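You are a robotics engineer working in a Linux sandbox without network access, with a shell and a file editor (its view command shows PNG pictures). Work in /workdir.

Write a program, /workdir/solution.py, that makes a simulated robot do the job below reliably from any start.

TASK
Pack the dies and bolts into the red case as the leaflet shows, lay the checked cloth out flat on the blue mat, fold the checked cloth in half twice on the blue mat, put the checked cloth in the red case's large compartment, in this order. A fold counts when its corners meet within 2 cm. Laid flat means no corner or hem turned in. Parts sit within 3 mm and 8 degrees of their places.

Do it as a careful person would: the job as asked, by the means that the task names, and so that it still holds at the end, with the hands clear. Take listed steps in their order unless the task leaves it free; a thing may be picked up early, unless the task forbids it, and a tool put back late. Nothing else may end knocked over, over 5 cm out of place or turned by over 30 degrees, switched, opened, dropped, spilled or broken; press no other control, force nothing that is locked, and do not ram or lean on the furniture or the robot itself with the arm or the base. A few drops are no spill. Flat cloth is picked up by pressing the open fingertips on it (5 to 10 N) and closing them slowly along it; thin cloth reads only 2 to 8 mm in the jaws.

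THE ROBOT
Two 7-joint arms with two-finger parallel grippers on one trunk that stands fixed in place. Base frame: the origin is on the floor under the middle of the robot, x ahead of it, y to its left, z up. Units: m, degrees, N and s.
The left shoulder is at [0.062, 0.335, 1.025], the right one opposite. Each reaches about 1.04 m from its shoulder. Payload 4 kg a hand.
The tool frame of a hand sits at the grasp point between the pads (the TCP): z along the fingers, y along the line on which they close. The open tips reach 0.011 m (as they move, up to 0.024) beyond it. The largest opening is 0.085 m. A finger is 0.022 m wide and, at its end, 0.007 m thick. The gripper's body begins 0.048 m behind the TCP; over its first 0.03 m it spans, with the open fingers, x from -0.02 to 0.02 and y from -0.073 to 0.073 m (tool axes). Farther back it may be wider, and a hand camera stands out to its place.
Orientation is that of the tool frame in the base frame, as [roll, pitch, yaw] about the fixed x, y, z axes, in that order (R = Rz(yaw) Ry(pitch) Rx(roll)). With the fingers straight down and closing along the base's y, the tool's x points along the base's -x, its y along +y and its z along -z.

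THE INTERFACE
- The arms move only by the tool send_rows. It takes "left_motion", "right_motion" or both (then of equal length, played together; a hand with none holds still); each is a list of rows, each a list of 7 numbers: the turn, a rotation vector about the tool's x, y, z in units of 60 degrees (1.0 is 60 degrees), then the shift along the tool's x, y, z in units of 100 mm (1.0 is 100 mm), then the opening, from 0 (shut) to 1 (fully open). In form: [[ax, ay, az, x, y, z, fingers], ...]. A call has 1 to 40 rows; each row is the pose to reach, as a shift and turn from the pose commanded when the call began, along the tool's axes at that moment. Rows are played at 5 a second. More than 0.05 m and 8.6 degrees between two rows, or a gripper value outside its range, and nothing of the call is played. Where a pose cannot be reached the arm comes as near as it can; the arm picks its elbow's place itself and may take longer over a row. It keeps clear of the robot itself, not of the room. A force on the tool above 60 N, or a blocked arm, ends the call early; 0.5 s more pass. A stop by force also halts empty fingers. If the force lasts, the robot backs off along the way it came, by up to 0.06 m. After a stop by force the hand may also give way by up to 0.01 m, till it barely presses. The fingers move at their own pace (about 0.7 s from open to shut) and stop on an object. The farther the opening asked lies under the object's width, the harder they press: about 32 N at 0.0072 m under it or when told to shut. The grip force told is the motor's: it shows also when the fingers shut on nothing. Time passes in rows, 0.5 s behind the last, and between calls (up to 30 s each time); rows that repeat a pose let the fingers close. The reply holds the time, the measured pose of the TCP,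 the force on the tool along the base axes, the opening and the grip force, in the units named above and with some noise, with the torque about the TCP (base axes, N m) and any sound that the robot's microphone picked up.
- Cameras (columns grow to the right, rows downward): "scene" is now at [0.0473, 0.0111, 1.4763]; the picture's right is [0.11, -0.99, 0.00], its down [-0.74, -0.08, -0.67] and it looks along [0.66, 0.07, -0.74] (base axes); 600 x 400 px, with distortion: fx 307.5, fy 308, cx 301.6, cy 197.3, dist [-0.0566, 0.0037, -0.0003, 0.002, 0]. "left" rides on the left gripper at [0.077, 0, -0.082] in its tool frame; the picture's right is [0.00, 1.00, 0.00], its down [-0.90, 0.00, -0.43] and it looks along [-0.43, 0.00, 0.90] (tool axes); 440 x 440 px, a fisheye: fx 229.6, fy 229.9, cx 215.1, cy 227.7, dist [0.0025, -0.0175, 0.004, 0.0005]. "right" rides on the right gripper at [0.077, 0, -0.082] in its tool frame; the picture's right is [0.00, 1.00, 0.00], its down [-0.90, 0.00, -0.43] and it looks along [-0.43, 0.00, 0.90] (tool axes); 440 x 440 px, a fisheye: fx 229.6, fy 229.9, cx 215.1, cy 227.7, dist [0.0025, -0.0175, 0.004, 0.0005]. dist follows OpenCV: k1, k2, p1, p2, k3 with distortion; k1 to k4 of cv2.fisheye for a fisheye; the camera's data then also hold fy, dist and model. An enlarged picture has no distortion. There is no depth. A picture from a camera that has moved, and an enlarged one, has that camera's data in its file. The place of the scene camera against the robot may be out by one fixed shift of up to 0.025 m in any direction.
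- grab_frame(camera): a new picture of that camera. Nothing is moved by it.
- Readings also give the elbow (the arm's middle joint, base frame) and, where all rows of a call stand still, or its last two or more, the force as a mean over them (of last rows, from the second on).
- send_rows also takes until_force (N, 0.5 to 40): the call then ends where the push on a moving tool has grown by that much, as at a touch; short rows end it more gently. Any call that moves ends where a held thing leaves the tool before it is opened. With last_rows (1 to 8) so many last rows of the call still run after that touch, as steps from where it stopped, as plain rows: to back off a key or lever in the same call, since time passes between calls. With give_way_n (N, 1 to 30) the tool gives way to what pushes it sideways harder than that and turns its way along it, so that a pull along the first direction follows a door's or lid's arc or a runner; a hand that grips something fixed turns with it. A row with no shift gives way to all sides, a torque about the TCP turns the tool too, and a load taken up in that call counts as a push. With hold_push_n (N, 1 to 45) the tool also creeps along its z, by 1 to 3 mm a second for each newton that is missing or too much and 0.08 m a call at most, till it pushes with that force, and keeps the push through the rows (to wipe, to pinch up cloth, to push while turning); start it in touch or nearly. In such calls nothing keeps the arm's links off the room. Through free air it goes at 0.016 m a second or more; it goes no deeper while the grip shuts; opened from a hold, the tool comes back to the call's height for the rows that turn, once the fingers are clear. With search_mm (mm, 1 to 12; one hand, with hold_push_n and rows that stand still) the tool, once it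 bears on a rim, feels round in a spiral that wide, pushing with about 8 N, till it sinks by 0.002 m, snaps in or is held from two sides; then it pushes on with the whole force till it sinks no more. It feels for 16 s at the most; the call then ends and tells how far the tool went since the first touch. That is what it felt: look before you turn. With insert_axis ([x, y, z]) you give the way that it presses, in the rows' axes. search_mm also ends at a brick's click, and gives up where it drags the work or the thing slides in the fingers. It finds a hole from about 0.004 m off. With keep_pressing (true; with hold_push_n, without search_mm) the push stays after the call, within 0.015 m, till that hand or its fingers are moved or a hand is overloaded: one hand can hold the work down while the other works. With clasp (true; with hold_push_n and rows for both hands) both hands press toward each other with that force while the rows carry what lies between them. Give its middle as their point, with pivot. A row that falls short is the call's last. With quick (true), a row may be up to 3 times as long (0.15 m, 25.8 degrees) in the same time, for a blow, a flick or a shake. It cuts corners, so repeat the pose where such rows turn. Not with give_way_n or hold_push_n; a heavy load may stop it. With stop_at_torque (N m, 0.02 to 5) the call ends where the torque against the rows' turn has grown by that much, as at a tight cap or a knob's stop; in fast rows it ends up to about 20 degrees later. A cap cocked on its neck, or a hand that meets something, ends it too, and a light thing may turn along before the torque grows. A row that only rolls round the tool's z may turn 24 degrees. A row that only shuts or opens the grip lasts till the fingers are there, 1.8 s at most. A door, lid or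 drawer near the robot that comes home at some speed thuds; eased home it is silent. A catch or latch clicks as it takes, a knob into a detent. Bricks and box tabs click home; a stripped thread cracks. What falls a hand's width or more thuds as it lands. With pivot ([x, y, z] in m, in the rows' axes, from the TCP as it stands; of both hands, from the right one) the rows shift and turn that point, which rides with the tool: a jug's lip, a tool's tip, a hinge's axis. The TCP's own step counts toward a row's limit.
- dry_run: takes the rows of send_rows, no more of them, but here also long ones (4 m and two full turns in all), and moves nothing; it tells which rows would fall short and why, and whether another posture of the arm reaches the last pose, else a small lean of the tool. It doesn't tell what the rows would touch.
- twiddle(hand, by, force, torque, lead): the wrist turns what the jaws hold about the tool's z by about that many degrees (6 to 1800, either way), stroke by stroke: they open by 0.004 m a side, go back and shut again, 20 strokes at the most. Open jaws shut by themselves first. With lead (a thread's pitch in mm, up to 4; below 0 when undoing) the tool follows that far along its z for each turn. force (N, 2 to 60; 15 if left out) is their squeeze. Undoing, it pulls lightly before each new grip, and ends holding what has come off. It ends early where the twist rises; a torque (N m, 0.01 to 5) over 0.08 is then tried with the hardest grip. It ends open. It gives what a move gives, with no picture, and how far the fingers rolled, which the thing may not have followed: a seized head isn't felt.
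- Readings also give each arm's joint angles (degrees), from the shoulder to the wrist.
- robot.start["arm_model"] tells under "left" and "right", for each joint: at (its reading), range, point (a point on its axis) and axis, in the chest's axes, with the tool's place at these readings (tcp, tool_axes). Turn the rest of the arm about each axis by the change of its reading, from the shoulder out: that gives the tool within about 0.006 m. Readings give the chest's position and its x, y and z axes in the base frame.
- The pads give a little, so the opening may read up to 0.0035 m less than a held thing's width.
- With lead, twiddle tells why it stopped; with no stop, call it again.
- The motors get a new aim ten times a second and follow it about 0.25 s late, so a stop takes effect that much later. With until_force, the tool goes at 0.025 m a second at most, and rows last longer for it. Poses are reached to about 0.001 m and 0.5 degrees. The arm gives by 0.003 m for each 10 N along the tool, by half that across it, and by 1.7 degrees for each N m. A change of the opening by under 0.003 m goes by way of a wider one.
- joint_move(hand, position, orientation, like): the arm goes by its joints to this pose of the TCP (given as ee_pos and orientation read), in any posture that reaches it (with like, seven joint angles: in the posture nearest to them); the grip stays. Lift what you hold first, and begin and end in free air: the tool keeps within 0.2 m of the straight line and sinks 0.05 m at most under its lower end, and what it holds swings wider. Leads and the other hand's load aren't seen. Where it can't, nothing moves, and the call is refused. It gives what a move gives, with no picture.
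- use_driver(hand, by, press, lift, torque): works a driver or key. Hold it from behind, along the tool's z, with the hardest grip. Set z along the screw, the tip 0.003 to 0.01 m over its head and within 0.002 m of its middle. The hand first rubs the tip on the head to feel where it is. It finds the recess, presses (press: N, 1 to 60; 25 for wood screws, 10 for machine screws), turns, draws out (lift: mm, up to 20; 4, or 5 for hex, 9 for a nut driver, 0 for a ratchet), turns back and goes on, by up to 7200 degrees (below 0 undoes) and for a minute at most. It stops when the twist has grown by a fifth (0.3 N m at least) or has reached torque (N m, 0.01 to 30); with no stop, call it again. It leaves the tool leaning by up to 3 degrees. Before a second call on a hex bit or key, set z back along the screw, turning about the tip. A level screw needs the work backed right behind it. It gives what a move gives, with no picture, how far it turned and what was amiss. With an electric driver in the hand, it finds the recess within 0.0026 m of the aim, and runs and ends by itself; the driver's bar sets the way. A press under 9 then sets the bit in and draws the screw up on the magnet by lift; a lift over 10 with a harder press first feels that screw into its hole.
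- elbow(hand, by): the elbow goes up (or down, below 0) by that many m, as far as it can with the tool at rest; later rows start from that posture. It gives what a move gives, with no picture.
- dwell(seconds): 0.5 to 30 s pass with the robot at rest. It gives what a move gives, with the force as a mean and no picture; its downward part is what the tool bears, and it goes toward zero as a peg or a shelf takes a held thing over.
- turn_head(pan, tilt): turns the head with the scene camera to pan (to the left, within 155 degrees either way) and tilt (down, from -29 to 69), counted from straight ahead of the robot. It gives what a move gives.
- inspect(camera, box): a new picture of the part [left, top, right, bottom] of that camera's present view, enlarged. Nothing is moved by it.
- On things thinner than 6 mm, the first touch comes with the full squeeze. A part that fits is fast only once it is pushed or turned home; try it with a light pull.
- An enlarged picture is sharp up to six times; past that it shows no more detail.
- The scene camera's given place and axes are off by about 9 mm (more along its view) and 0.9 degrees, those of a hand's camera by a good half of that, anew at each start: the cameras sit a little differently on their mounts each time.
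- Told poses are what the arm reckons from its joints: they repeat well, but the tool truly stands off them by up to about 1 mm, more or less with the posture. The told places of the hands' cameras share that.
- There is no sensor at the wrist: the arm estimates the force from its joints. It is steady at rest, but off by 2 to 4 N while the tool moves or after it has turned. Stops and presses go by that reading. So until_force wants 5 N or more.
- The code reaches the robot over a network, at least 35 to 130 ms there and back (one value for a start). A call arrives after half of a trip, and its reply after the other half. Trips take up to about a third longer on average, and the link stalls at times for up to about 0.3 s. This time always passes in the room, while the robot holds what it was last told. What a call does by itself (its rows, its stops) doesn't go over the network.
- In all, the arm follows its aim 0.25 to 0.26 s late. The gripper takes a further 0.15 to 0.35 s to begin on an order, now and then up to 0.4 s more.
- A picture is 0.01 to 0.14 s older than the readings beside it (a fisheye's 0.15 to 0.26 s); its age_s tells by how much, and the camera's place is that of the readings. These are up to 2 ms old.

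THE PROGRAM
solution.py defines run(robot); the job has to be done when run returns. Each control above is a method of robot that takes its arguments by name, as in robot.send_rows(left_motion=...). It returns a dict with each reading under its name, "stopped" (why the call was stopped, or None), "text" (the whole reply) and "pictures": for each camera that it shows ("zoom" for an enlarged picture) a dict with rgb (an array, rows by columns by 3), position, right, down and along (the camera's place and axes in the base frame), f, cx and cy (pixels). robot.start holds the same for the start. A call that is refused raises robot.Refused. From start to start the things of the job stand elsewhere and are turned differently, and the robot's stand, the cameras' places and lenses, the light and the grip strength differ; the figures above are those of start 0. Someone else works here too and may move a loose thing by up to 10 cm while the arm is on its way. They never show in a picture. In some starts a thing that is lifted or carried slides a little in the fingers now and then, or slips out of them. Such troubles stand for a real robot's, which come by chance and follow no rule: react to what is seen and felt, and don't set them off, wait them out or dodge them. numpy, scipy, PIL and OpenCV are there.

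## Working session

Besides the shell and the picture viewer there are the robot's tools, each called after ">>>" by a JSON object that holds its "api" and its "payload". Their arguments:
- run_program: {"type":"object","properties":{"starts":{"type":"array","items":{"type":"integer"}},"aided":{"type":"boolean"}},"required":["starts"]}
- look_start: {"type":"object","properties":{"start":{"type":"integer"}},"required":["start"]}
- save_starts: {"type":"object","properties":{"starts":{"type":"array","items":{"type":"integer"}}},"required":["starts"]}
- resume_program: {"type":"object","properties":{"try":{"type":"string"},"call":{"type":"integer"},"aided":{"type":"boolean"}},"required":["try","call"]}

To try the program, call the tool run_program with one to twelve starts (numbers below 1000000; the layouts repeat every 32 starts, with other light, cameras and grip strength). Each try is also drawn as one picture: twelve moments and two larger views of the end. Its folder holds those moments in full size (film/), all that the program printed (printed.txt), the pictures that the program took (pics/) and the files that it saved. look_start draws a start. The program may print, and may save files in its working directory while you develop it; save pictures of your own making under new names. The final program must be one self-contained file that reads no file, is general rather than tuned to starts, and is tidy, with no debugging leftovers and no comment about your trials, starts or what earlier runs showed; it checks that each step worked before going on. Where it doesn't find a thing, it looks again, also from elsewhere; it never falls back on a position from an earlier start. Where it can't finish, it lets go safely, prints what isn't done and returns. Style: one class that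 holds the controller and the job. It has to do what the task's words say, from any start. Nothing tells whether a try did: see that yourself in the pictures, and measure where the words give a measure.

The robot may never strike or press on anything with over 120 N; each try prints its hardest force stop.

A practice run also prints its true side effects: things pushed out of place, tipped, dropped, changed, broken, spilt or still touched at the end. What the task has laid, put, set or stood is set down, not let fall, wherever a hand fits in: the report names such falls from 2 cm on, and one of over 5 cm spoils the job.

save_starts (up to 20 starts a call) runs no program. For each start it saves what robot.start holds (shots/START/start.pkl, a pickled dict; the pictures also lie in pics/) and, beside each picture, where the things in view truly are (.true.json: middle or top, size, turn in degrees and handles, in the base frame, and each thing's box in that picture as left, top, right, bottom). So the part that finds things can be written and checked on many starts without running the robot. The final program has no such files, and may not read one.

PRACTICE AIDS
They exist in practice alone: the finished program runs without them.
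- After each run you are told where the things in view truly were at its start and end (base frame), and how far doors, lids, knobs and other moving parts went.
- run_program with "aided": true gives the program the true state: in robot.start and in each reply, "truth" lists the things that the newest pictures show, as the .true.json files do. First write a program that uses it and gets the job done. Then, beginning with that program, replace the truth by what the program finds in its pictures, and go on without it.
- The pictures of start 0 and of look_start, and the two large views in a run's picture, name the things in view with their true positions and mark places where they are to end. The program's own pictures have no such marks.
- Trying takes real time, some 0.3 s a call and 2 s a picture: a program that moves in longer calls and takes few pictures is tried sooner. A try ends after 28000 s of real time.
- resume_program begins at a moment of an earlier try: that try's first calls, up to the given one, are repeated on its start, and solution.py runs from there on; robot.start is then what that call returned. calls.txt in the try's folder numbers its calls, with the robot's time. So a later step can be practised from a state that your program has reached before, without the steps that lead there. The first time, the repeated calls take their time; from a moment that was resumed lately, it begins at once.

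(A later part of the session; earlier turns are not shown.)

```bash
cd /workdir && wc -l src/*.py exp/*.py && cat src/40_cloth.py
```

```text
    98 src/00_head.py
   134 src/05_helpers.py
    49 src/07_shapes.py
   286 src/10_arm.py
   253 src/20_vision.py
   210 src/30_see.py
   289 src/35_pack.py
   563 src/40_cloth.py
    39 src/90_run.py
   103 exp/base.py
    50 exp/dev.py
    24 exp/e1.py
    28 exp/e10.py
     8 exp/e11.py
    14 exp/e12.py
     3 exp/e13.py
    36 exp/e2.py
    35 exp/e3.py
    26 exp/e4.py
    18 exp/e5.py
    15 exp/e6.py
    20 exp/e7.py
    19 exp/e8.py
    15 exp/e9.py
    22 exp/eb.py
    96 exp/f1.py
    17 exp/f2.py
    36 exp/g0.py
    56 exp/g1.py
    28 exp/g2.py
    14 exp/p1.py
    13 exp/w1.py
     6 exp/x.py
  2623 total
    # ------------------------------------------------------------------ seeing the cloth

    def look_at_cloth(self):
        """Looks down on the mat and makes out the cloth on it; None if it is not there."""
        hand, other, middle = self.near_hand, self.far_hand, np.zeros(2)
        square_on = -self.outward(hand, middle)
        self.travel({hand: self.viewpoint(hand, middle, 0.17, 0.36, square_on),
                     other: self.rest[other]})
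        return self.cloth_in(self.enlarge(hand, at_height(level_grid(middle, MAT_HALF, 0.01), 0)))

    def red_lines(self, rgb):
        """How much thin red lines stand out from the pale parts of a map's colours."""
        red = np.nan_to_num(redness(rgb))
        pale = np.median(np.append(red[blueness(rgb) < -0.035], 0))
        red = np.maximum(cv2.GaussianBlur(np.maximum(red, pale - 0.015), (0, 0), 1.0), pale)
        return cv2.morphologyEx(red.astype(np.float32), cv2.MORPH_TOPHAT, disc(6))

    def heap_in(self, picture):
        """Level points, 1 cm apart, that the cloth covers in a picture.  Only its red lines tell it
        from the table."""
        ground = level_grid((0.02, 0), (MAT_HALF[0] + 0.05, 0.55), MAP_STEP)
        rgb = self.colours(picture, at_height(ground, 0.01))
        other_red = ndimage.maximum_filter(ndimage.minimum_filter(redness(rgb) > 0.15, 6), 40)
        threads = (self.red_lines(rgb) > 0.01) & (rgb.max(-1) > 60) & ~other_red
        labels = ndimage.label(threads)[0]
        threads &= (np.bincount(labels.ravel()) > 80)[labels]
        patch = largest_patch(cv2.morphologyEx(threads.astype(np.uint8), cv2.MORPH_CLOSE, disc(24)))
        return ground[::10, ::10][patch[::10, ::10]]

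    def find_heap(self):
        """A spot near the middle of the cloth with room for a pinch, wherever on the table it lies."""
        known, self.heap = self.heap, self.heap[:0]
        for spot in (known.mean(0) if len(known) else self.lost_at, *SEARCH_SPOTS, self.in_case(COMPARTMENT)[:2]):
            hand = self.nearest_hand(spot)
            self.take_turn(hand, self.viewpoint(hand, spot, 0.17, 0.32, 0, 10))
            heap = self.heap_in(self.enlarge(hand, at_height(level_grid(spot, 0.17, 0.01), 0.01)))
            if len(heap) > 30:
                room = self.clearance(at_height(heap, 0)[:, None], [0])
                return heap[np.argmin(length(heap - heap.mean(0)) + 0.7 * heap[:, X].clip(0.13) - 5 * room)]
        raise RuntimeError("the cloth is not to be found")

    def cloth_in(self, picture):
        ground = level_grid((0, 0), MAP_HALF, MAP_STEP)
        rgb = self.colours(picture, at_height(ground, 0.004))
        blue = cv2.GaussianBlur(blueness(rgb), (0, 0), 0.8)
        if (blue <= 0.1).sum() < 2000:
            return None
        level = 0.35 * np.median(blue[blue > 0.15]) + 0.65 * np.median(blue[blue <= 0.1])
        mask = cv2.morphologyEx((blue < level).astype(np.uint8), cv2.MORPH_OPEN, disc(1))
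        mask = ndimage.binary_fill_holes(largest_patch(mask)).astype(np.uint8)
        contour = cv2.findContours(mask, cv2.RETR_EXTERNAL, cv2.CHAIN_APPROX_NONE)[0][0][:, 0]
        outline = ground[contour[:, 1], contour[:, 0]]
        area = cv2.contourArea(outline.astype(np.float32), oriented=True)
        outline = ndimage.gaussian_filter1d(outline[::1 if area > 0 else -1], 1.2, 0, mode="wrap")
        depth = ndimage.distance_transform_edt(np.pad(mask, 1), MAP_STEP)[1:-1, 1:-1]
        cloth = Cloth(depth.astype(np.float32), self.red_lines(rgb), outline, abs(area), [])
        return cloth._replace(tips=self.tips_of(cloth))

    def tips_of(self, cloth):
        """The places where the outline turns sharply."""
        outline = cloth.outline
        ahead = bearing(np.roll(outline, -14, axis=0) - outline)
        turn = wrap(ahead - bearing(outline - np.roll(outline, 14, axis=0)))
        tips = []
        peaks = (turn > 30) & (turn >= ndimage.maximum_filter1d(turn, 29, mode="wrap"))
        for index in np.flatnonzero(peaks):
            near = np.roll(outline, -index, axis=0)
            if any(length(tip.point - near[0]) < 0.01 for tip in tips):
                continue
            first, last = bearing(near[22] - near[4]), bearing(near[-22] - near[-4])
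            angle = (last - first) % 360
            tip = Tip(near[0], first + angle / 2, angle, False)
            tips.append(tip._replace(corner=self.is_corner(cloth, tip)))
        return tips

    def is_corner(self, cloth, tip):
        """Tells the cloth's own corners from the ends of folds: no red line runs close by them."""
        strong = np.percentile(cloth.lines[cloth.depth > 0], 92)
        lines = level_grid((0, 0), MAP_HALF, MAP_STEP)[(cloth.lines > 0.55 * strong) & (cloth.depth > 0.0015)]
        return bool(tip.angle < 125 and (length(lines - tip.point) < 0.0155).sum() < 6)

    def four_corners(self, cloth):
        """The points of the outline that reach farthest into its bounding rectangle's corners."""
        angle = cv2.minAreaRect(cloth.outline.astype(np.float32))[2]
        diagonals = direction(wrap(angle, 90) + np.array([45, 135, 225, 315]))
        return cloth.outline[np.argmax(diagonals @ cloth.outline.T, axis=1)]

    def flaws(self, cloth, size):
        """How far the cloth strays from a given size or from straight hems, near to far and across."""
        corners = self.four_corners(cloth)
        marks = length(cloth.outline - corners[:, None]).argmin(1)
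        hems = np.split(np.roll(cloth.outline, -marks[0], axis=0), (marks[1:] - marks[0]) % len(cloth.outline))
        sides = np.roll(corners, -1, axis=0) - corners
        waves = [np.ptp(np.vstack([hem, corner]) @ turned(unit(side), 90))
                 for hem, corner, side in zip(hems, corners, sides)]
        misfits = np.abs(length(sides) - np.tile(size, 2) * CLOTH_SIDE)
        return np.maximum(np.roll(waves, 1), 0.7 * misfits).reshape(2, 2).max(0)

    def middle_lines(self, cloth):
        """The two lines that halve the cloth: from its left to its right edge, and near to far."""
        corners = self.four_corners(cloth)
        middles = (corners + np.roll(corners, -1, axis=0)) / 2
        lines = [first + np.linspace(-0.2, 1.2, 500)[:, None] * (last - first)
                 for first, last in (middles[::2], middles[1::2])]
        return [line[on_map(cloth.depth, line) > 0.0005][[0, -1]] for line in lines]

    # ------------------------------------------------------------------ holding the cloth

    def cheapest(self, hand, poses, costs, count=40):
        """The cheapest usable ones of rows of poses, with their costs.  A stretched arm costs extra."""
        wrists = poses[:, :3] - WRIST_BACK * tool_axes(poses)[:, :, 2]
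        costs = costs + 1000 * np.maximum(length(wrists - self.shoulder(hand)) - EASY_REACH, 0)
        found = []
        for batch in np.array_split(np.argsort(costs), len(costs) // 150 + 1):
            found.extend(batch[self.usable(hand, poses[batch])])
            if len(found) >= count:
                break
        found = np.array(found[:3 * count], int)
        return poses[found], costs[found]

    def touch_choices(self, hand, spots, headings, costs, gap, pitches=LEANS):
        """Poses with the fingertips on the mat, given a spot and a cost for each of some headings."""
        index, pitches = combinations(range(len(headings)), pitches).astype(int).T
        spots = np.broadcast_to(spots, (len(headings), 2))[index]
        headings, costs = np.array(headings)[index], np.broadcast_to(costs, len(headings))[index]
        poses = touching(at_height(spots, MAT_TOP), headings, pitches, 0, gap)
        wound = np.abs(wrap(headings - self.outward(hand, spots)))
        return self.cheapest(hand, poses, costs + 0.8 * np.abs(pitches) + 0.1 * wound)

    def spot_choices(self, hand, spot, gap, pitches=LEANS):
        """Poses with the fingertips on one spot of the mat, turned any way."""
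        headings = self.outward(hand, spot) + np.arange(-90, 91, 15.0)
        return self.touch_choices(hand, spot, headings, 0, gap, pitches)

    def tip_choices(self, hand, cloth, point, heading, gap):
        """Poses for a pinch as near to a point as leaves both fingertips well on the cloth."""
        headings = heading + np.arange(-180, 180, 15.0)
        near = level_grid(point, 0.06, 0.002).reshape(-1, 2)
        ahead, aside = direction(headings)[:, None], direction(headings + 90)[:, None]
        depth = np.min([on_map(cloth.depth, near + side * offset) for side in (1, -1)
                        for offset in (aside * (gap / 2 + 0.004), ahead * 0.015)], axis=0)
        off = length(near - point) + 10 * np.maximum(gap / 4 - depth, 0)
        costs = 0.8 * np.abs(wrap(headings - heading, 180)) + 1000 * off.min(1)
        return self.touch_choices(hand, near[off.argmin(1)], headings, costs, gap)

    def hold_choices(self, hand, point, heading, pitch):
        """Poses that hold the cloth at a point, the less turned from the given angles the better."""
        turns, pitches, rolls = combinations(np.arange(-120, 121, 15), np.arange(-24, 66, 12),
                                             np.arange(-48, 49, 12)).T
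        poses = touching(point, heading + turns, pitches, rolls, 0)
        poses[:, Z] += 0.008 * np.abs(np.sin(np.radians(rolls)))
        costs = (2 * turns ** 2 + (pitches - pitch) ** 2 + 1.2 * rolls ** 2) / 50
        return self.cheapest(hand, poses, costs)

    def pair_up(self, choices):
        """The cheapest poses, one from each hand's choices, that keep the arms apart."""
        if not all(len(poses) for poses, _ in choices.values()):
            return None, np.inf
        if len(choices) == 1:
            (hand, (poses, costs)), = choices.items()
            return {hand: poses[0]}, costs[0]
        balls = {hand: self.arm_balls(hand, self.postures(hand, poses)[0], poses)
                 for hand, (poses, _) in choices.items()}
        cost = choices["left"][1][:, None] + choices["right"][1]
        for batch in np.array_split(np.argsort(cost, axis=None), cost.size // 300 + 1):
            left, right = np.unravel_index(batch, cost.shape)
            apart = self.arms_clearance(balls["left"][left], balls["right"][right]) > 0.012
            if apart.any():
                left, right = left[apart][0], right[apart][0]
                poses = choices["left"][0][left], choices["right"][0][right]
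                return dict(zip(HANDS, poses)), cost[left, right]
        return None, np.inf

    def handiest(self, choices):
        """Of both hands' choices the cheapest pose, by its hand."""
        hands = [hand for hand in HANDS if len(choices[hand][0])]
        if not hands:
            raise RuntimeError("the cloth is out of reach")
        hand = min(hands, key=lambda hand: choices[hand][1][0])
        return {hand: choices[hand][0][0]}

    def has_hold(self, hand):
        return self.gap[hand] == 0 and self.width(hand) > 0.0009

    def hover_over(self, poses):
        """Takes hands to just above the poses, an idle hand out of the way; returns where they are."""
        hover = {hand: changed(pose, -tool_axes(pose)[:, 2] * 0.005) for hand, pose in poses.items()}
        self.travel({**self.rest, **hover}, 0.09)
        return hover

    def pinch(self, poses, toward=None):
        """Presses open fingertips on the cloth and shuts them slowly; True if all have cloth.

        A fingertip on the side of the given point stays where it is, so as not to pull there."""
        hover = self.hover_over(poses)
        ways = {}
        for hand, pose in hover.items():
            closing = direction(pose[HEADING] + 90)
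            share = 0 if toward is None else closing @ unit(toward - fingertips(pose)[:2])
            gaps = pose[GAP] * np.array([1, 1, 1, 1, 1, 0.8, 0.6, 0.4, 0.2, 0, 0])
            ways[hand] = [changed(pose, at_height(closing * share * (pose[GAP] - late) / 2, 0), gap=gap)
                          for late, gap in zip(gaps, gaps[1:])]
        self.move(ways, hold_push_n=8)
        self.move({hand: [changed(self.pose(hand), UP * 0.012)] * 2 for hand in poses})
        return all(self.has_hold(hand) for hand in poses)

    def stroke(self, poses, shifts, run_ins=((0, 0),)):
        """Glides fingertips low over the cloth by their run-ins, presses, and slides them by their shifts."""
        hover = self.hover_over({hand: changed(pose, -at_height(run_in, 0))
                                 for (hand, pose), run_in in zip(poses.items(), run_ins)})
        hover = {hand: changed(pose, at_height(run_in, 0)) for (hand, pose), run_in in zip(hover.items(), run_ins)}
        if np.any(run_ins):
            self.move({hand: [pose] for hand, pose in hover.items()}, 0.01)
        self.move({hand: [pose] * 4 + [changed(pose, at_height(shift, 0))]
                   for (hand, pose), shift in zip(hover.items(), shifts)}, 0.007, hold_push_n=6)
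        self.move({hand: [changed(self.pose(hand), UP * 0.04)] for hand in poses})

    def let_go(self, hands, gap=PINCH_GAP, sweep=(0, 0)):
        """Opens the hands by a gap and lifts them; a sweep on the way lays the pinched ridge over."""
        sweep = at_height(sweep, 0)
        poses = {hand: changed(self.pose(hand), sweep / 6, gap=min(self.width(hand) + gap, OPEN))
                 for hand in hands}
        self.move({hand: [pose] * 3 + [changed(pose, sweep + UP * z) for z in (0.002, 0.04)]
                   for hand, pose in poses.items()}, 0.013)

    def plan_carry(self, poses, stations, turns=0.0, leans=None):
        """Ways on which hands take the cloth through stations (a point for each hand), and a cost.

        At each station the hands are turned from the given poses, and may be given a lean: a level
        vector that tells which way the fingers slant, and how far."""
        ways, worst = {hand: [] for hand in poses}, 0.0
        for index, (station, turn) in enumerate(zip(stations, np.broadcast_to(turns, len(stations)))):
            choices = {}
            for (hand, pose), point in zip(poses.items(), station):
                heading = pose[HEADING] + turn
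                pitch = min(pose[PITCH], 24) if leans is None else leans[index] @ direction(heading)
                choices[hand] = self.hold_choices(hand, point, heading, pitch)
            chosen, cost = self.pair_up(choices)
            if chosen is None:
< truncated lines 275-338 >
....pinch(poses):
            points = at_height(0.9 * spot, 0.25), *self.trailing(end, heading, 0.28, 0.06)
            self.carry(poses, [[point] for point in points],
                       wrap(self.outward(hand, np.zeros(2)) - poses[hand][HEADING]), step=0.035)
        self.let_go([hand])

    def hem_ends(self, cloth, tip):
        """The far ends of the two nearly straight stretches of outline that meet at a tip."""
        start = np.argmin(length(cloth.outline - tip.point))
        for sense in (1, -1):
            run = np.roll(cloth.outline, -start, axis=0)[::sense][4:230]
            bend = np.abs(wrap(bearing(run[10:] - run[:-10]) - bearing(run[10:] - tip.point)))
            yield run[np.argmax(np.append(bend, 99) > 30)]

    def pairs_to_lift(self, cloth):
        """Pairs of points to lift the cloth by, with the odds that they lie on one hem."""
        pairs = []
        for first, second in itertools.combinations(cloth.tips, 2):
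            chord = second.point - first.point
            slants = wrap(np.array([first.inward - bearing(chord), bearing(-chord) - second.inward]))
            askew = min(np.abs(wrap(slants - side)).max() for side in (45, -45))
            odds = (0.1, 0.3, 1.0)[first.corner + second.corner] * np.interp(askew, (15, 45), (1, 0.5))
            odds *= np.interp(length(chord), (0.07, 0.1, 0.25, 0.275, 0.3), (0, 0.8, 1, 1, 0.05))
            pairs.append((odds, np.array([first.point, second.point])))
        for tip in cloth.tips:
            for end in self.hem_ends(cloth, tip) if tip.corner else ():
                odds = np.interp(length(end - tip.point), (0.09, 0.12, 0.2), (0, 0.45, 0.7))
                pairs.append((odds, np.array([tip.point, end])))
        for points in self.lifted_by[-1:]:
            pairs = [(odds * (0.3 if odds < 0.8 and length(pair[:, None] - points).min(1).max() < 0.06
                              else 1), pair) for odds, pair in pairs]
        return sorted((pair for pair in pairs if pair[0] > 0.12), key=lambda pair: -pair[0])

    def plan_spread(self, cloth, points, gap):
        """How to lift the cloth by two points, the left hand's first, and which way to lay it.

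        It is laid toward the side that the held hem faces, or that hem would end turned over."""
        chord = bearing(points[0] - points[1])
        facing = np.sign((points.mean(0) - cloth.outline.mean(0)) @ direction(chord + 90))
        options = []
        for across in (0, 90, 180):
            heading = across + 90 * facing
            place = CLOTH_PLACE - (0.015 * (across != 90), 0)
            end = place + 0.125 * direction(heading)
            middles = (self.trailing(end, heading, 0.24, 0.035) if heading
                       else self.over_edge(at_height(end, 0.007), 0.24))
            cost = self.strain(self.abreast(middles, across, 0.22)) + 0.3 * abs(wrap(across - chord))
            backhand = (heading != 0) * (150 if cloth.area > 0.6 * CLOTH_SIDE ** 2 else 50)
            options.append((cost + backhand + self.strain([points]), across, middles))
        cost, across, middles = min(options, key=lambda option: option[0])
        if np.isinf(cost):
            return cost, None, across, middles
        poses, awkward = self.pair_up({
            hand: self.tip_choices(hand, cloth, point, chord + 90, gap)
            for hand, point in zip(HANDS, points)})
        return cost + awkward, poses, across, middles

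    def span(self):
        return length(fingertips(self.pose("left")) - fingertips(self.pose("right")))

    def draw_taut(self, across):
        """Moves the hands apart till the cloth pulls, or as far as one hem could reach."""
        outward = at_height(direction(across), 0) * max(CLOTH_SIDE - self.span(), 0.002) / 2
        self.move({hand: [changed(self.pose(hand), sign * outward)]
                   for hand, sign in zip(HANDS, (1, -1))}, 0.004, until_force=5)

    def spread_once(self, cloth, gap):
        """Lifts the cloth in both hands and lays it down again; False if a pinch missed."""
        plans = [(odds, *self.plan_spread(cloth, points, gap))
                 for odds, pair in self.pairs_to_lift(cloth)[:5] for points in (pair, pair[::-1])]
        plans = [plan for plan in plans if np.isfinite(plan[1])]
        if not plans:
            self.trail_out(self.spot_by_edge(cloth))
            return True
        odds, cost, poses, across, middles = max(plans, key=lambda plan: plan[0] - plan[1] / 600)
        self.note("PAIR", odds, cost, across, [fingertips(p)[:2] for p in poses.values()], [p[3:5] for p in poses.values()])
        caught = self.pinch(poses, np.mean([fingertips(pose)[:2] for pose in poses.values()], axis=0))
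        if caught:
            left, right = (fingertips(self.pose(hand)) for hand in HANDS)
            turn = wrap(across - bearing(left - right))
            lean = 30 * unit(middles[-1, :2] - middles[0, :2])
            over = at_height(middles[[0, -1]].mean(0), 0.28)
            if self.hoist(poses, over, (over + middles[0]) / 2, turn, min(self.span() - 0.005, 0.22), lean):
                self.draw_taut(across)
            self.note("SPAN", self.span(), [self.width(h) for h in HANDS])
            stations = self.abreast(middles, across, self.span() - 0.008)
            self.carry(poses, stations, turn, np.outer((1, 1, 1, 0.55, 0.45), lean))
            self.lifted_by.append(stations[-1, :, :2])
        self.let_go(HANDS)
        return caught

    def spot_by_edge(self, cloth):
        """Some spot of the cloth, near its outline, that has room for both fingertips."""
        ground = level_grid((0, 0), MAP_HALF, MAP_STEP)
        spots = ground[np.abs(cloth.depth - min(0.026, cloth.depth.max())) < 0.002]
        return spots[self.chance.integers(len(spots))]

    def smooth(self, cloth, axis):
        """Draws the cloth across the mat by two corners: wrinkles sink, and what is tucked under
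        rolls out behind.  It goes along the given axis, to the side that has more room."""
        corners = self.four_corners(cloth)
        middle = corners.mean(0)
        wish = np.eye(2)[axis] * np.sign(CLOTH_PLACE[axis] - middle[axis])
        hems = np.stack([corners, np.roll(corners, -1, axis=0)], axis=1)
        hem = hems[np.argmax(hems.mean(1) @ wish)]
        ahead = turned(unit(hem[0] - hem[1]), 90)
        way = ahead * np.clip(CLOTH_PLACE @ wish + CLOTH_ROOM[axis] - (hem @ wish).max(), 0.015, 0.08)
        plans = []
        for ends in (hem, hem[::-1]):
            spots = ends + 0.018 * unit(middle - ends)
            poses, cost = self.pair_up({hand: self.spot_choices(hand, spot + way * (wish[X] > 0), 0.002)
                                        for hand, spot in zip(HANDS, spots)})
            plans.append((cost, poses, spots))
        cost, poses, spots = min(plans, key=lambda plan: plan[0])
        self.note("SMOOTH", cost, way)
        if poses:
            poses = {hand: changed(pose, at_height(-way * (wish[X] > 0), 0)) for hand, pose in poses.items()}
            self.stroke(poses, way + 0.007 * unit(spots - spots.mean(0)), 0.03 * unit(spots - middle))
        return poses is not None

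    def spread_cloth(self):
        """Lays the cloth out flat on the mat and returns it as seen."""
        gap, areas, smoothed = PINCH_GAP, [], np.zeros(2)
        for _ in range(45):
            cloth = self.look_at_cloth()
            if cloth is None or cloth.area < 0.014:
                self.trail_out(self.find_heap())
                continue
            flaws = self.flaws(cloth, (1, 1))
            areas.append(cloth.area / CLOTH_SIDE ** 2)
            stalled = len(areas) > 2 and areas[-1] - areas[-3] < 0.25 * (1.01 - areas[-3])
            if flaws.max() < (0.011 if stalled else 0.007) and sum(tip.corner for tip in cloth.tips) >= 4:
                return cloth
            if areas[-1] > 0.8 and not stalled:
                axis = np.argmax(flaws * 0.6 ** (smoothed // 2) * (0.7, 1))
                if not self.smooth(cloth, axis):
                    self.smooth(cloth, 1 - axis)
                smoothed[axis] += 1
            else:
                gap = PINCH_GAP if self.spread_once(cloth, gap) else min(gap + 0.005, 0.045)
                areas, smoothed = [], np.zeros(2)
        raise RuntimeError("the cloth does not come to lie flat")

    # ------------------------------------------------------------------ folding and stowing

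    def crease_choices(self, hand, end, inward, at_open_edge):
        """Poses for a pinch across a crease, near one end.

        Where two layers lie open, the fingers' lowest edge has to be on the very rim."""
        spot = end + 0.014 * direction(inward)
        if not at_open_edge:
            return self.touch_choices(hand, spot, (inward, inward + 180), (0, 10), PINCH_GAP)
        return self.touch_choices(hand, spot, (inward,), 0, PINCH_GAP, range(30, 55, 6))

    def plan_fold(self, ends, end, open_end):
        """How the left and the right hand take the ends of a crease and lay it down at a point."""
        chord = bearing(ends[0] - ends[1])
        turn = wrap(90 - chord)
        stations = self.abreast(self.over_edge(end, CLOTH_SIDE / 2 - 0.013), 90, length(ends[0] - ends[1]) - 0.03)
        if abs(turn) > 120 or np.isinf(self.strain([at_height(ends, 0), *stations])):
            return np.inf, None, stations, turn
        poses, cost = self.pair_up({
            hand: self.crease_choices(hand, end, inward, np.array_equal(end, open_end))
            for hand, end, inward in zip(HANDS, ends, (chord + 180, chord))})
        if poses:
            cost += 0.3 * abs(turn) + self.plan_carry(poses, stations, turn)[1]
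        return cost, poses, stations, turn

    def fold(self, creases, open_end=None):
        """Lifts the cloth at both ends of the handiest crease, so that its halves hang side by
        side, and lays it down with the crease on the far side.  Returns it as seen then."""
        end = np.array([-0.015, 0, 0.007 if open_end is None else 0.012])
        plans = [self.plan_fold(ends, end, open_end) for crease in creases for ends in (crease, crease[::-1])]
        cost, poses, stations, turn = min(plans, key=lambda plan: plan[0])
        if np.isinf(cost):
            raise RuntimeError("the arms cannot reach the crease")
        self.note("FOLD", cost, turn, [fingertips(p)[:2] for p in poses.values()], [p[3:5] for p in poses.values()])
        sweep = np.zeros(2)
        if self.pinch(poses):
            left, right = (fingertips(pose) for pose in poses.values())
            self.hoist(poses, (left + right) / 2, stations[0].mean(0), turn, length(left - right) - 0.002)
            self.carry(poses, stations, turn, step=0.025)
            sweep[X] = 0.022 * (open_end is None)
        self.let_go(HANDS, 0.013, sweep)
        return self.look_at_cloth()

    def bare_lower_layer(self, edge, inward):
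        """Slides the upper layer back from the open edge, so that a pinch there takes the lower."""
        poses = self.handiest({hand: self.touch_choices(hand, edge + 0.026 * direction(inward),
                                                        (inward,), 0, 0.002, range(10, 50, 6))
                               for hand in HANDS})
        self.stroke({hand: changed(pose, UP * 0.002) for hand, pose in poses.items()},
                    [0.018 * direction(inward)])

    def pat(self, spot, height):
        """Presses the stacked corners down: they tend to stand up."""
        poses = self.handiest({hand: self.spot_choices(hand, spot, 0.004, range(0, 50, 6))
                               for hand in HANDS})
        self.stroke({hand: changed(pose, UP * height) for hand, pose in poses.items()}, [(0, 0.001)])

    def is_folded(self, cloth, size):
        return cloth is not None and self.flaws(cloth, size).max() < 0.016

    def fold_twice(self, cloth):
        """Folds the flat cloth in half twice; returns it as seen, or None where a fold went wrong."""
        for _ in range(3):
            if cloth and cloth.area > 0.9 * CLOTH_SIDE ** 2:
                cloth = self.fold(self.middle_lines(cloth))
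        if not self.is_folded(cloth, (0.5, 1)):
            return None
        for _ in range(3):
            if cloth and cloth.area > 0.44 * CLOTH_SIDE ** 2:
                crease = self.middle_lines(cloth)[1]
                self.bare_lower_layer(crease[0], bearing(crease[1] - crease[0]))
                cloth = self.fold([crease], crease[0])
        return cloth if self.is_folded(cloth, (0.5, 0.5)) else None

    def is_stowed(self):
        """Whether the cloth lies folded in the compartment, with the walls bare all round."""
        middle, hand = self.in_case(COMPARTMENT)[:2], self.packer
        self.take_turn(hand, self.viewpoint(hand, middle, 0.13, 0.3, -self.outward(hand, middle)))
        picture = self.enlarge(hand, at_height(level_grid(middle, 0.13, 0.01), 0.01))
        floor = self.in_case(level_grid(COMPARTMENT, 0.087, 0.002), 0.008)
        covered = (redness(self.colours(picture, floor)) < 0.15).sum() * 0.002 ** 2
        walls = self.case_walls()[0][:, None] + at_height(level_grid((0, 0), 0.003, 0.001).reshape(-1, 2), 0)
        hidden = (redness(self.colours(picture, walls)) < 0.15).all(1).sum() * 0.002
        self.note("STOWED", covered / CLOTH_SIDE ** 2, hidden)
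        return 0.2 < covered / CLOTH_SIDE ** 2 < 0.32 and hidden < 0.01

    def stow_cloth(self, cloth):
        """Takes the folded cloth by its crease and draws it over the case's wall into the
        compartment; True if it then lies there as it should."""
        aheads, heights = (0.165, 0.115, 0.025, -0.025, -0.04), (0.025, 0.05, 0.05, 0.035, 0.014)
        for _ in range(4):
            trailing, crease = self.middle_lines(cloth)[0]
            spot = crease + (SCOOP_GAP / 2 - 0.008) * unit(trailing - crease)
            points = self.in_case(COMPARTMENT + np.outer(aheads, (0, 1)), heights)
            poses = self.handiest({
                hand: self.scoop_choices(hand, spot, bearing(crease - trailing) + 90, points[-1])
                for hand in HANDS})
            (hand, pose), = poses.items()
            if self.pinch(poses, trailing):
                self.lost_at = points[2, :2]
                self.go({hand: touching(points, self.case[3], pose[PITCH], np.zeros(5), 0)}, step=0.025)
                self.let_go([hand], 0.014, 0.018 * direction(self.case[3] - 90))
                return self.is_stowed()
            self.let_go([hand])
            cloth = self.look_at_cloth()
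            if not self.is_folded(cloth, (0.5, 0.5)):
                break
        return False

    def put_cloth_away(self):
        """Spreads, folds and stows the cloth; where a step goes wrong, it is spread out again."""
        for _ in range(5):
            cloth = self.fold_twice(self.spread_cloth())
            if cloth:
                self.check_case()
                if self.stow_cloth(cloth):
                    return
        raise RuntimeError("the cloth does not stay folded")
```

```bash
cd /workdir && sed -n 234,302p src/40_cloth.py; cat src/00_head.py src/90_run.py
```

```text
            for (hand, pose), point in zip(poses.items(), station):
                heading = pose[HEADING] + turn
                pitch = min(pose[PITCH], 24) if leans is None else leans[index] @ direction(heading)
                choices[hand] = self.hold_choices(hand, point, heading, pitch)
            chosen, cost = self.pair_up(choices)
            if chosen is None:
                return None, np.inf
            worst = max(worst, cost)
            for hand, pose in chosen.items():
                ways[hand].append(pose)
        return ways, worst

    def carry(self, poses, stations, turns=0.0, leans=None, step=0.028):
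        """Takes the cloth, pinched in the given poses, through stations; True if it stays held."""
        ways, _ = self.plan_carry(poses, stations, turns, leans)
        if ways is None:
            raise RuntimeError("the arms cannot carry the cloth that way")
        self.note("CARRY", *[np.array(way)[:, 3:6].round().astype(int).tolist() for way in ways.values()])
        self.go(ways, step=step)
        return all(self.has_hold(hand) for hand in poses)

    def abreast(self, middles, across, span):
        """Stations for both hands on either side of the middles, the left one toward `across`."""
        half = at_height(direction(across) * span / 2, 0)
        return np.stack([middles + half, middles - half], axis=1)

    def hoist(self, poses, over, goal, turn, span, lean=None):
        """Lifts the cloth in both hands over a spot, and turns it on the way to a goal."""
        left, right = (fingertips(pose) for pose in poses.values())
        shares = np.linspace(0, 1, int(abs(turn) / 25) + 2)
        middles = np.linspace(at_height(over, goal[Z]), goal, len(shares))
        stations = self.abreast(middles, bearing(left - right) + shares * turn, span)
        return self.carry(poses, stations, shares * turn, None if lean is None else [lean] * len(shares))

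    def trailing(self, end, heading, hang, drag):
        """Points through which a hanging cloth is laid down, drawn straight on the way.

        Its lower edge comes down on a shallow slope, so that it trails and does not tuck under."""
        profile = [(hang + drag + 0.04, hang + 0.04), (hang + drag + 0.035, hang + 0.012),
                   (hang + drag - 0.035, hang - 0.018), (drag, 0.025), (0, 0.007)]
        return np.array([at_height(end - back * direction(heading), z) for back, z in profile])

    def over_edge(self, end, hang):
        """Points through which a hanging cloth is drawn up over the table's front edge and laid
        down.  The edge strokes its lower hem straight."""
        profile = [(self.front_edge - 0.04, hang + 0.04), (self.front_edge - 0.04, hang / 2),
                   (self.front_edge + 0.06, hang / 4 + 0.01), (end[X] - 0.03, 0.025), (end[X], end[Z])]
        return np.array([(x, end[Y], z) for x, z in profile])

    def strain(self, stations):
        """A cost for how far out, and how far across each other, stations take the arms."""
        shoulders = np.array([self.shoulder(hand)[:2] for hand in HANDS])
        points = np.array(stations)[..., :2]
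        crossed = np.abs(wrap(bearing(points[:, 0] - points[:, 1]) - bearing(shoulders[0] - shoulders[1])))
        out = np.maximum(length(points - shoulders).max(0) - 0.7, 0)
        if crossed.max() > 110 or out.max() > 0.26:
            return np.inf
        return 1000 * (out ** 2).sum() + 2 * max(crossed.max() - 45, 0)

    # ------------------------------------------------------------------ spreading the cloth

    def trail_out(self, spot, end=None, heading=None):
        """Lifts the cloth by one spot and trails it out, across the mat unless told otherwise.
        A corner comes last."""
        poses = self.handiest({hand: self.spot_choices(hand, spot, 0.04) for hand in HANDS})
        hand, = poses
        if end is None:
            heading = 180 + 45 * np.sign(self.shoulder(hand)[Y])
            end = 0.13 * direction(heading)
"""Packs the die set into the red case, then spreads, folds and stows the checked cloth.

Places are given in the table frame: its origin lies on the table top under the middle of
the blue mat, x points away from the robot, y to the left and z up.  A hand's pose is the
vector (x, y, z, heading, pitch, roll, gap): the camera's side of the hand faces the
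heading, the fingers lean toward it by the pitch, and the gap is the opening asked for.
"""

import contextlib
import itertools
import re
from collections import namedtuple

import cv2
import numpy as np
from scipy import ndimage
from scipy.optimize import least_squares
from scipy.spatial.transform import Rotation

HANDS = ("left", "right")
X, Y, Z, HEADING, PITCH, ROLL, GAP = range(7)
UP = np.array([0.0, 0.0, 1.0])
OPEN = 0.085
WRIST_BACK = 0.312
EASY_REACH = 0.68
FINGER_WIDTH = 0.022
PAD = (0.007, 0.0375)
USUAL_TABLE_HEIGHT = 0.74
MAT_HALF = np.array([0.183, 0.178])
MAT_TOP = 0.002
MAT_COLOUR = np.array([73, 101, 130])

# Balls that cover a hand, in its tool frame: x, y, y per unit of gap, z, z per unit of the
# fingertips' reach, radius.  The first FINGER_BALLS of them are the fingers' ends.
HAND_BALLS = np.array(
    [(x, side * 0.004, side * 0.5, z, 1, 0.005) for side in (-1, 1)
     for x in (-0.007, 0, 0.007) for z in (-0.004, -0.013)]
    + [(x, side * 0.007, side * 0.5, z, 1, 0.008) for side in (-1, 1)
       for x in (-0.005, 0.005) for z in (-0.024, -0.035)]
    + [ball for side in (-1, 1) for ball in (
        (0, side * 0.014, side * 0.5, -0.050, 1, 0.016),
        (0, side * 0.030, side * 0.35, -0.056, 0.5, 0.020),
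        (0, side * 0.042, side * 0.15, -0.072, 0, 0.020),
        (0.055, side * 0.028, 0, -0.155, 0, 0.026))]
    + [(0, 0, 0, -0.075, 0, 0.032), (0, 0, 0, -0.11, 0, 0.043), (0, 0, 0, -0.16, 0, 0.047),
       (0, 0, 0, -0.21, 0, 0.047), (0, 0, 0, -0.26, 0, 0.05), (0.079, 0, 0, -0.093, 0, 0.028)])
FINGER_BALLS = 20
ARM_RADII = np.concatenate([HAND_BALLS[:, -1], np.full(11, 0.06)])
ELBOW_BALL = -6

# A turned part as it stands: its drums (radius, from height, to height), its bore (radius,
# height of the floor) and further circles that show on it (radius, height).
Shape = namedtuple("Shape", "name radius height drums bore rims")
# A part as seen: the middle of its lower end, its axis, and how well the pictures bore it out.
Sighting = namedtuple("Sighting", "shape base axis support")
# A part's place, from the case's middle, with the radius and the height of the hole's mouth.
Seat = namedtuple("Seat", "shape place radius height")

# The die set as the leaflet shows it, and in its order.
DIE_SIZES = (("small", 0.010, 0.022, 0.0628), ("medium", 0.0125, 0.024, 0.0107),
             ("large", 0.016, 0.027, -0.0517))
BOLT = Shape("bolt", 0.0065, 0.043, ((0.0038, 0, 0.035), (0.0065, 0.035, 0.0424)), (0, 0),
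             ((0.0059, 0.043), (0.0033, 0.043)))
SEATS = (
    [Seat(Shape(f"{size} socket die", r + 0.005, h, ((r + 0.005, 0, h),), (r, 0.0065),
                ((r, h - 0.0005), (0.00425, 0.0065))), (0.1195, y), r + 0.006, 0.014)
     for size, r, h, y in DIE_SIZES]
    + [Seat(Shape(f"{size} spigot die", r + 0.002, h, ((r + 0.002, 0, 0.007), (r, 0.007, h - 0.0034)),
                  (0, 0), ((r - 0.002, h), (0.00425, h))), (0.0604, y), r + 0.003, 0.014)
       for size, r, h, y in DIE_SIZES]
    + [Seat(BOLT, (0.0905, y), 0.0046, 0.023) for y in (-0.019, 0.038)])
SHAPES = list(dict.fromkeys(seat.shape for seat in SEATS))
CASE_HALF = np.array([0.155, 0.093])
CASE_HEIGHT = 0.024
CASE_FLOOR = 0.004
BUSH_RADIUS = 0.0075
DIVIDER = 0.026
COMPARTMENT = np.array([-0.063, 0.0])
# Where the hands look for loose things: on the mat, and on the table's free side.
SEARCH_SPOTS = np.array([(-0.05, 0.3), (-0.05, 0.09), (0.07, 0.27), (-0.04, -0.1), (0.07, 0.0)])

CLOTH_SIDE = 0.265
CLOTH_PLACE = np.array([-0.015, 0.0])
CLOTH_ROOM = np.array([0.155, 0.168])
FOLDED_PLACE = np.array([-0.068, 0.0])
PINCH_GAP = 0.03
SCOOP_GAP = 0.052
# Fingers on cloth always lean a little: their edges take it along, where flat ends would slide.
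LEANS = (-24, -18, -12, *range(12, 66, 6))
MAP_STEP = 0.001
MAP_HALF = MAT_HALF - 0.004

# A tip of the cloth's outline: where it is, the heading into the cloth, the angle between
# its sides, and whether it is one of the cloth's own corners.
Tip = namedtuple("Tip", "point inward angle corner")
# The cloth as seen on the mat: maps of how deep a spot lies within it and of its red
# lines, its outline (anticlockwise), its area and its tips.
Cloth = namedtuple("Cloth", "depth lines outline area tips")

    # ------------------------------------------------------------------ the job

    def retreat(self):
        """Sets down whatever the hands hold, and takes them out of the way."""
        holding = {hand: self.pose(hand) for hand in HANDS if self.has_hold(hand)}
        if holding:
            self.move({hand: [changed(pose, UP * (0.008 - fingertips(pose)[Z]))]
                       for hand, pose in holding.items()}, until_force=8)
            self.let_go(holding, 0.012)
        for hand in [*self.rest] * 2:
            with contextlib.suppress(RuntimeError, self.robot.Refused):
                self.travel({hand: self.rest[hand]})

    def attempt(self, step):
        """Does a step, starting over after troubles; returns the last one if it never gets through."""
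        for _ in range(4):
            try:
                return step()
            except (RuntimeError, self.robot.Refused) as error:
                trouble = error
                self.note("TROUBLE", error)
            self.retreat()
        return trouble

    def work(self):
        steps = {"finding the mat": self.find_workplace,
                 "packing the dies and bolts": self.pack_parts,
                 "spreading, folding and stowing the cloth": self.put_cloth_away}
        for index, step in enumerate(steps.values()):
            if trouble := self.attempt(step):
                print(f"Stopped because {trouble}.  Not done: {'; '.join(list(steps)[index:])}.")
                return
        self.retreat()
        print("The parts are packed, and the cloth lies folded in the case.")


def run(robot):
    DieSetJob(robot).work()
```

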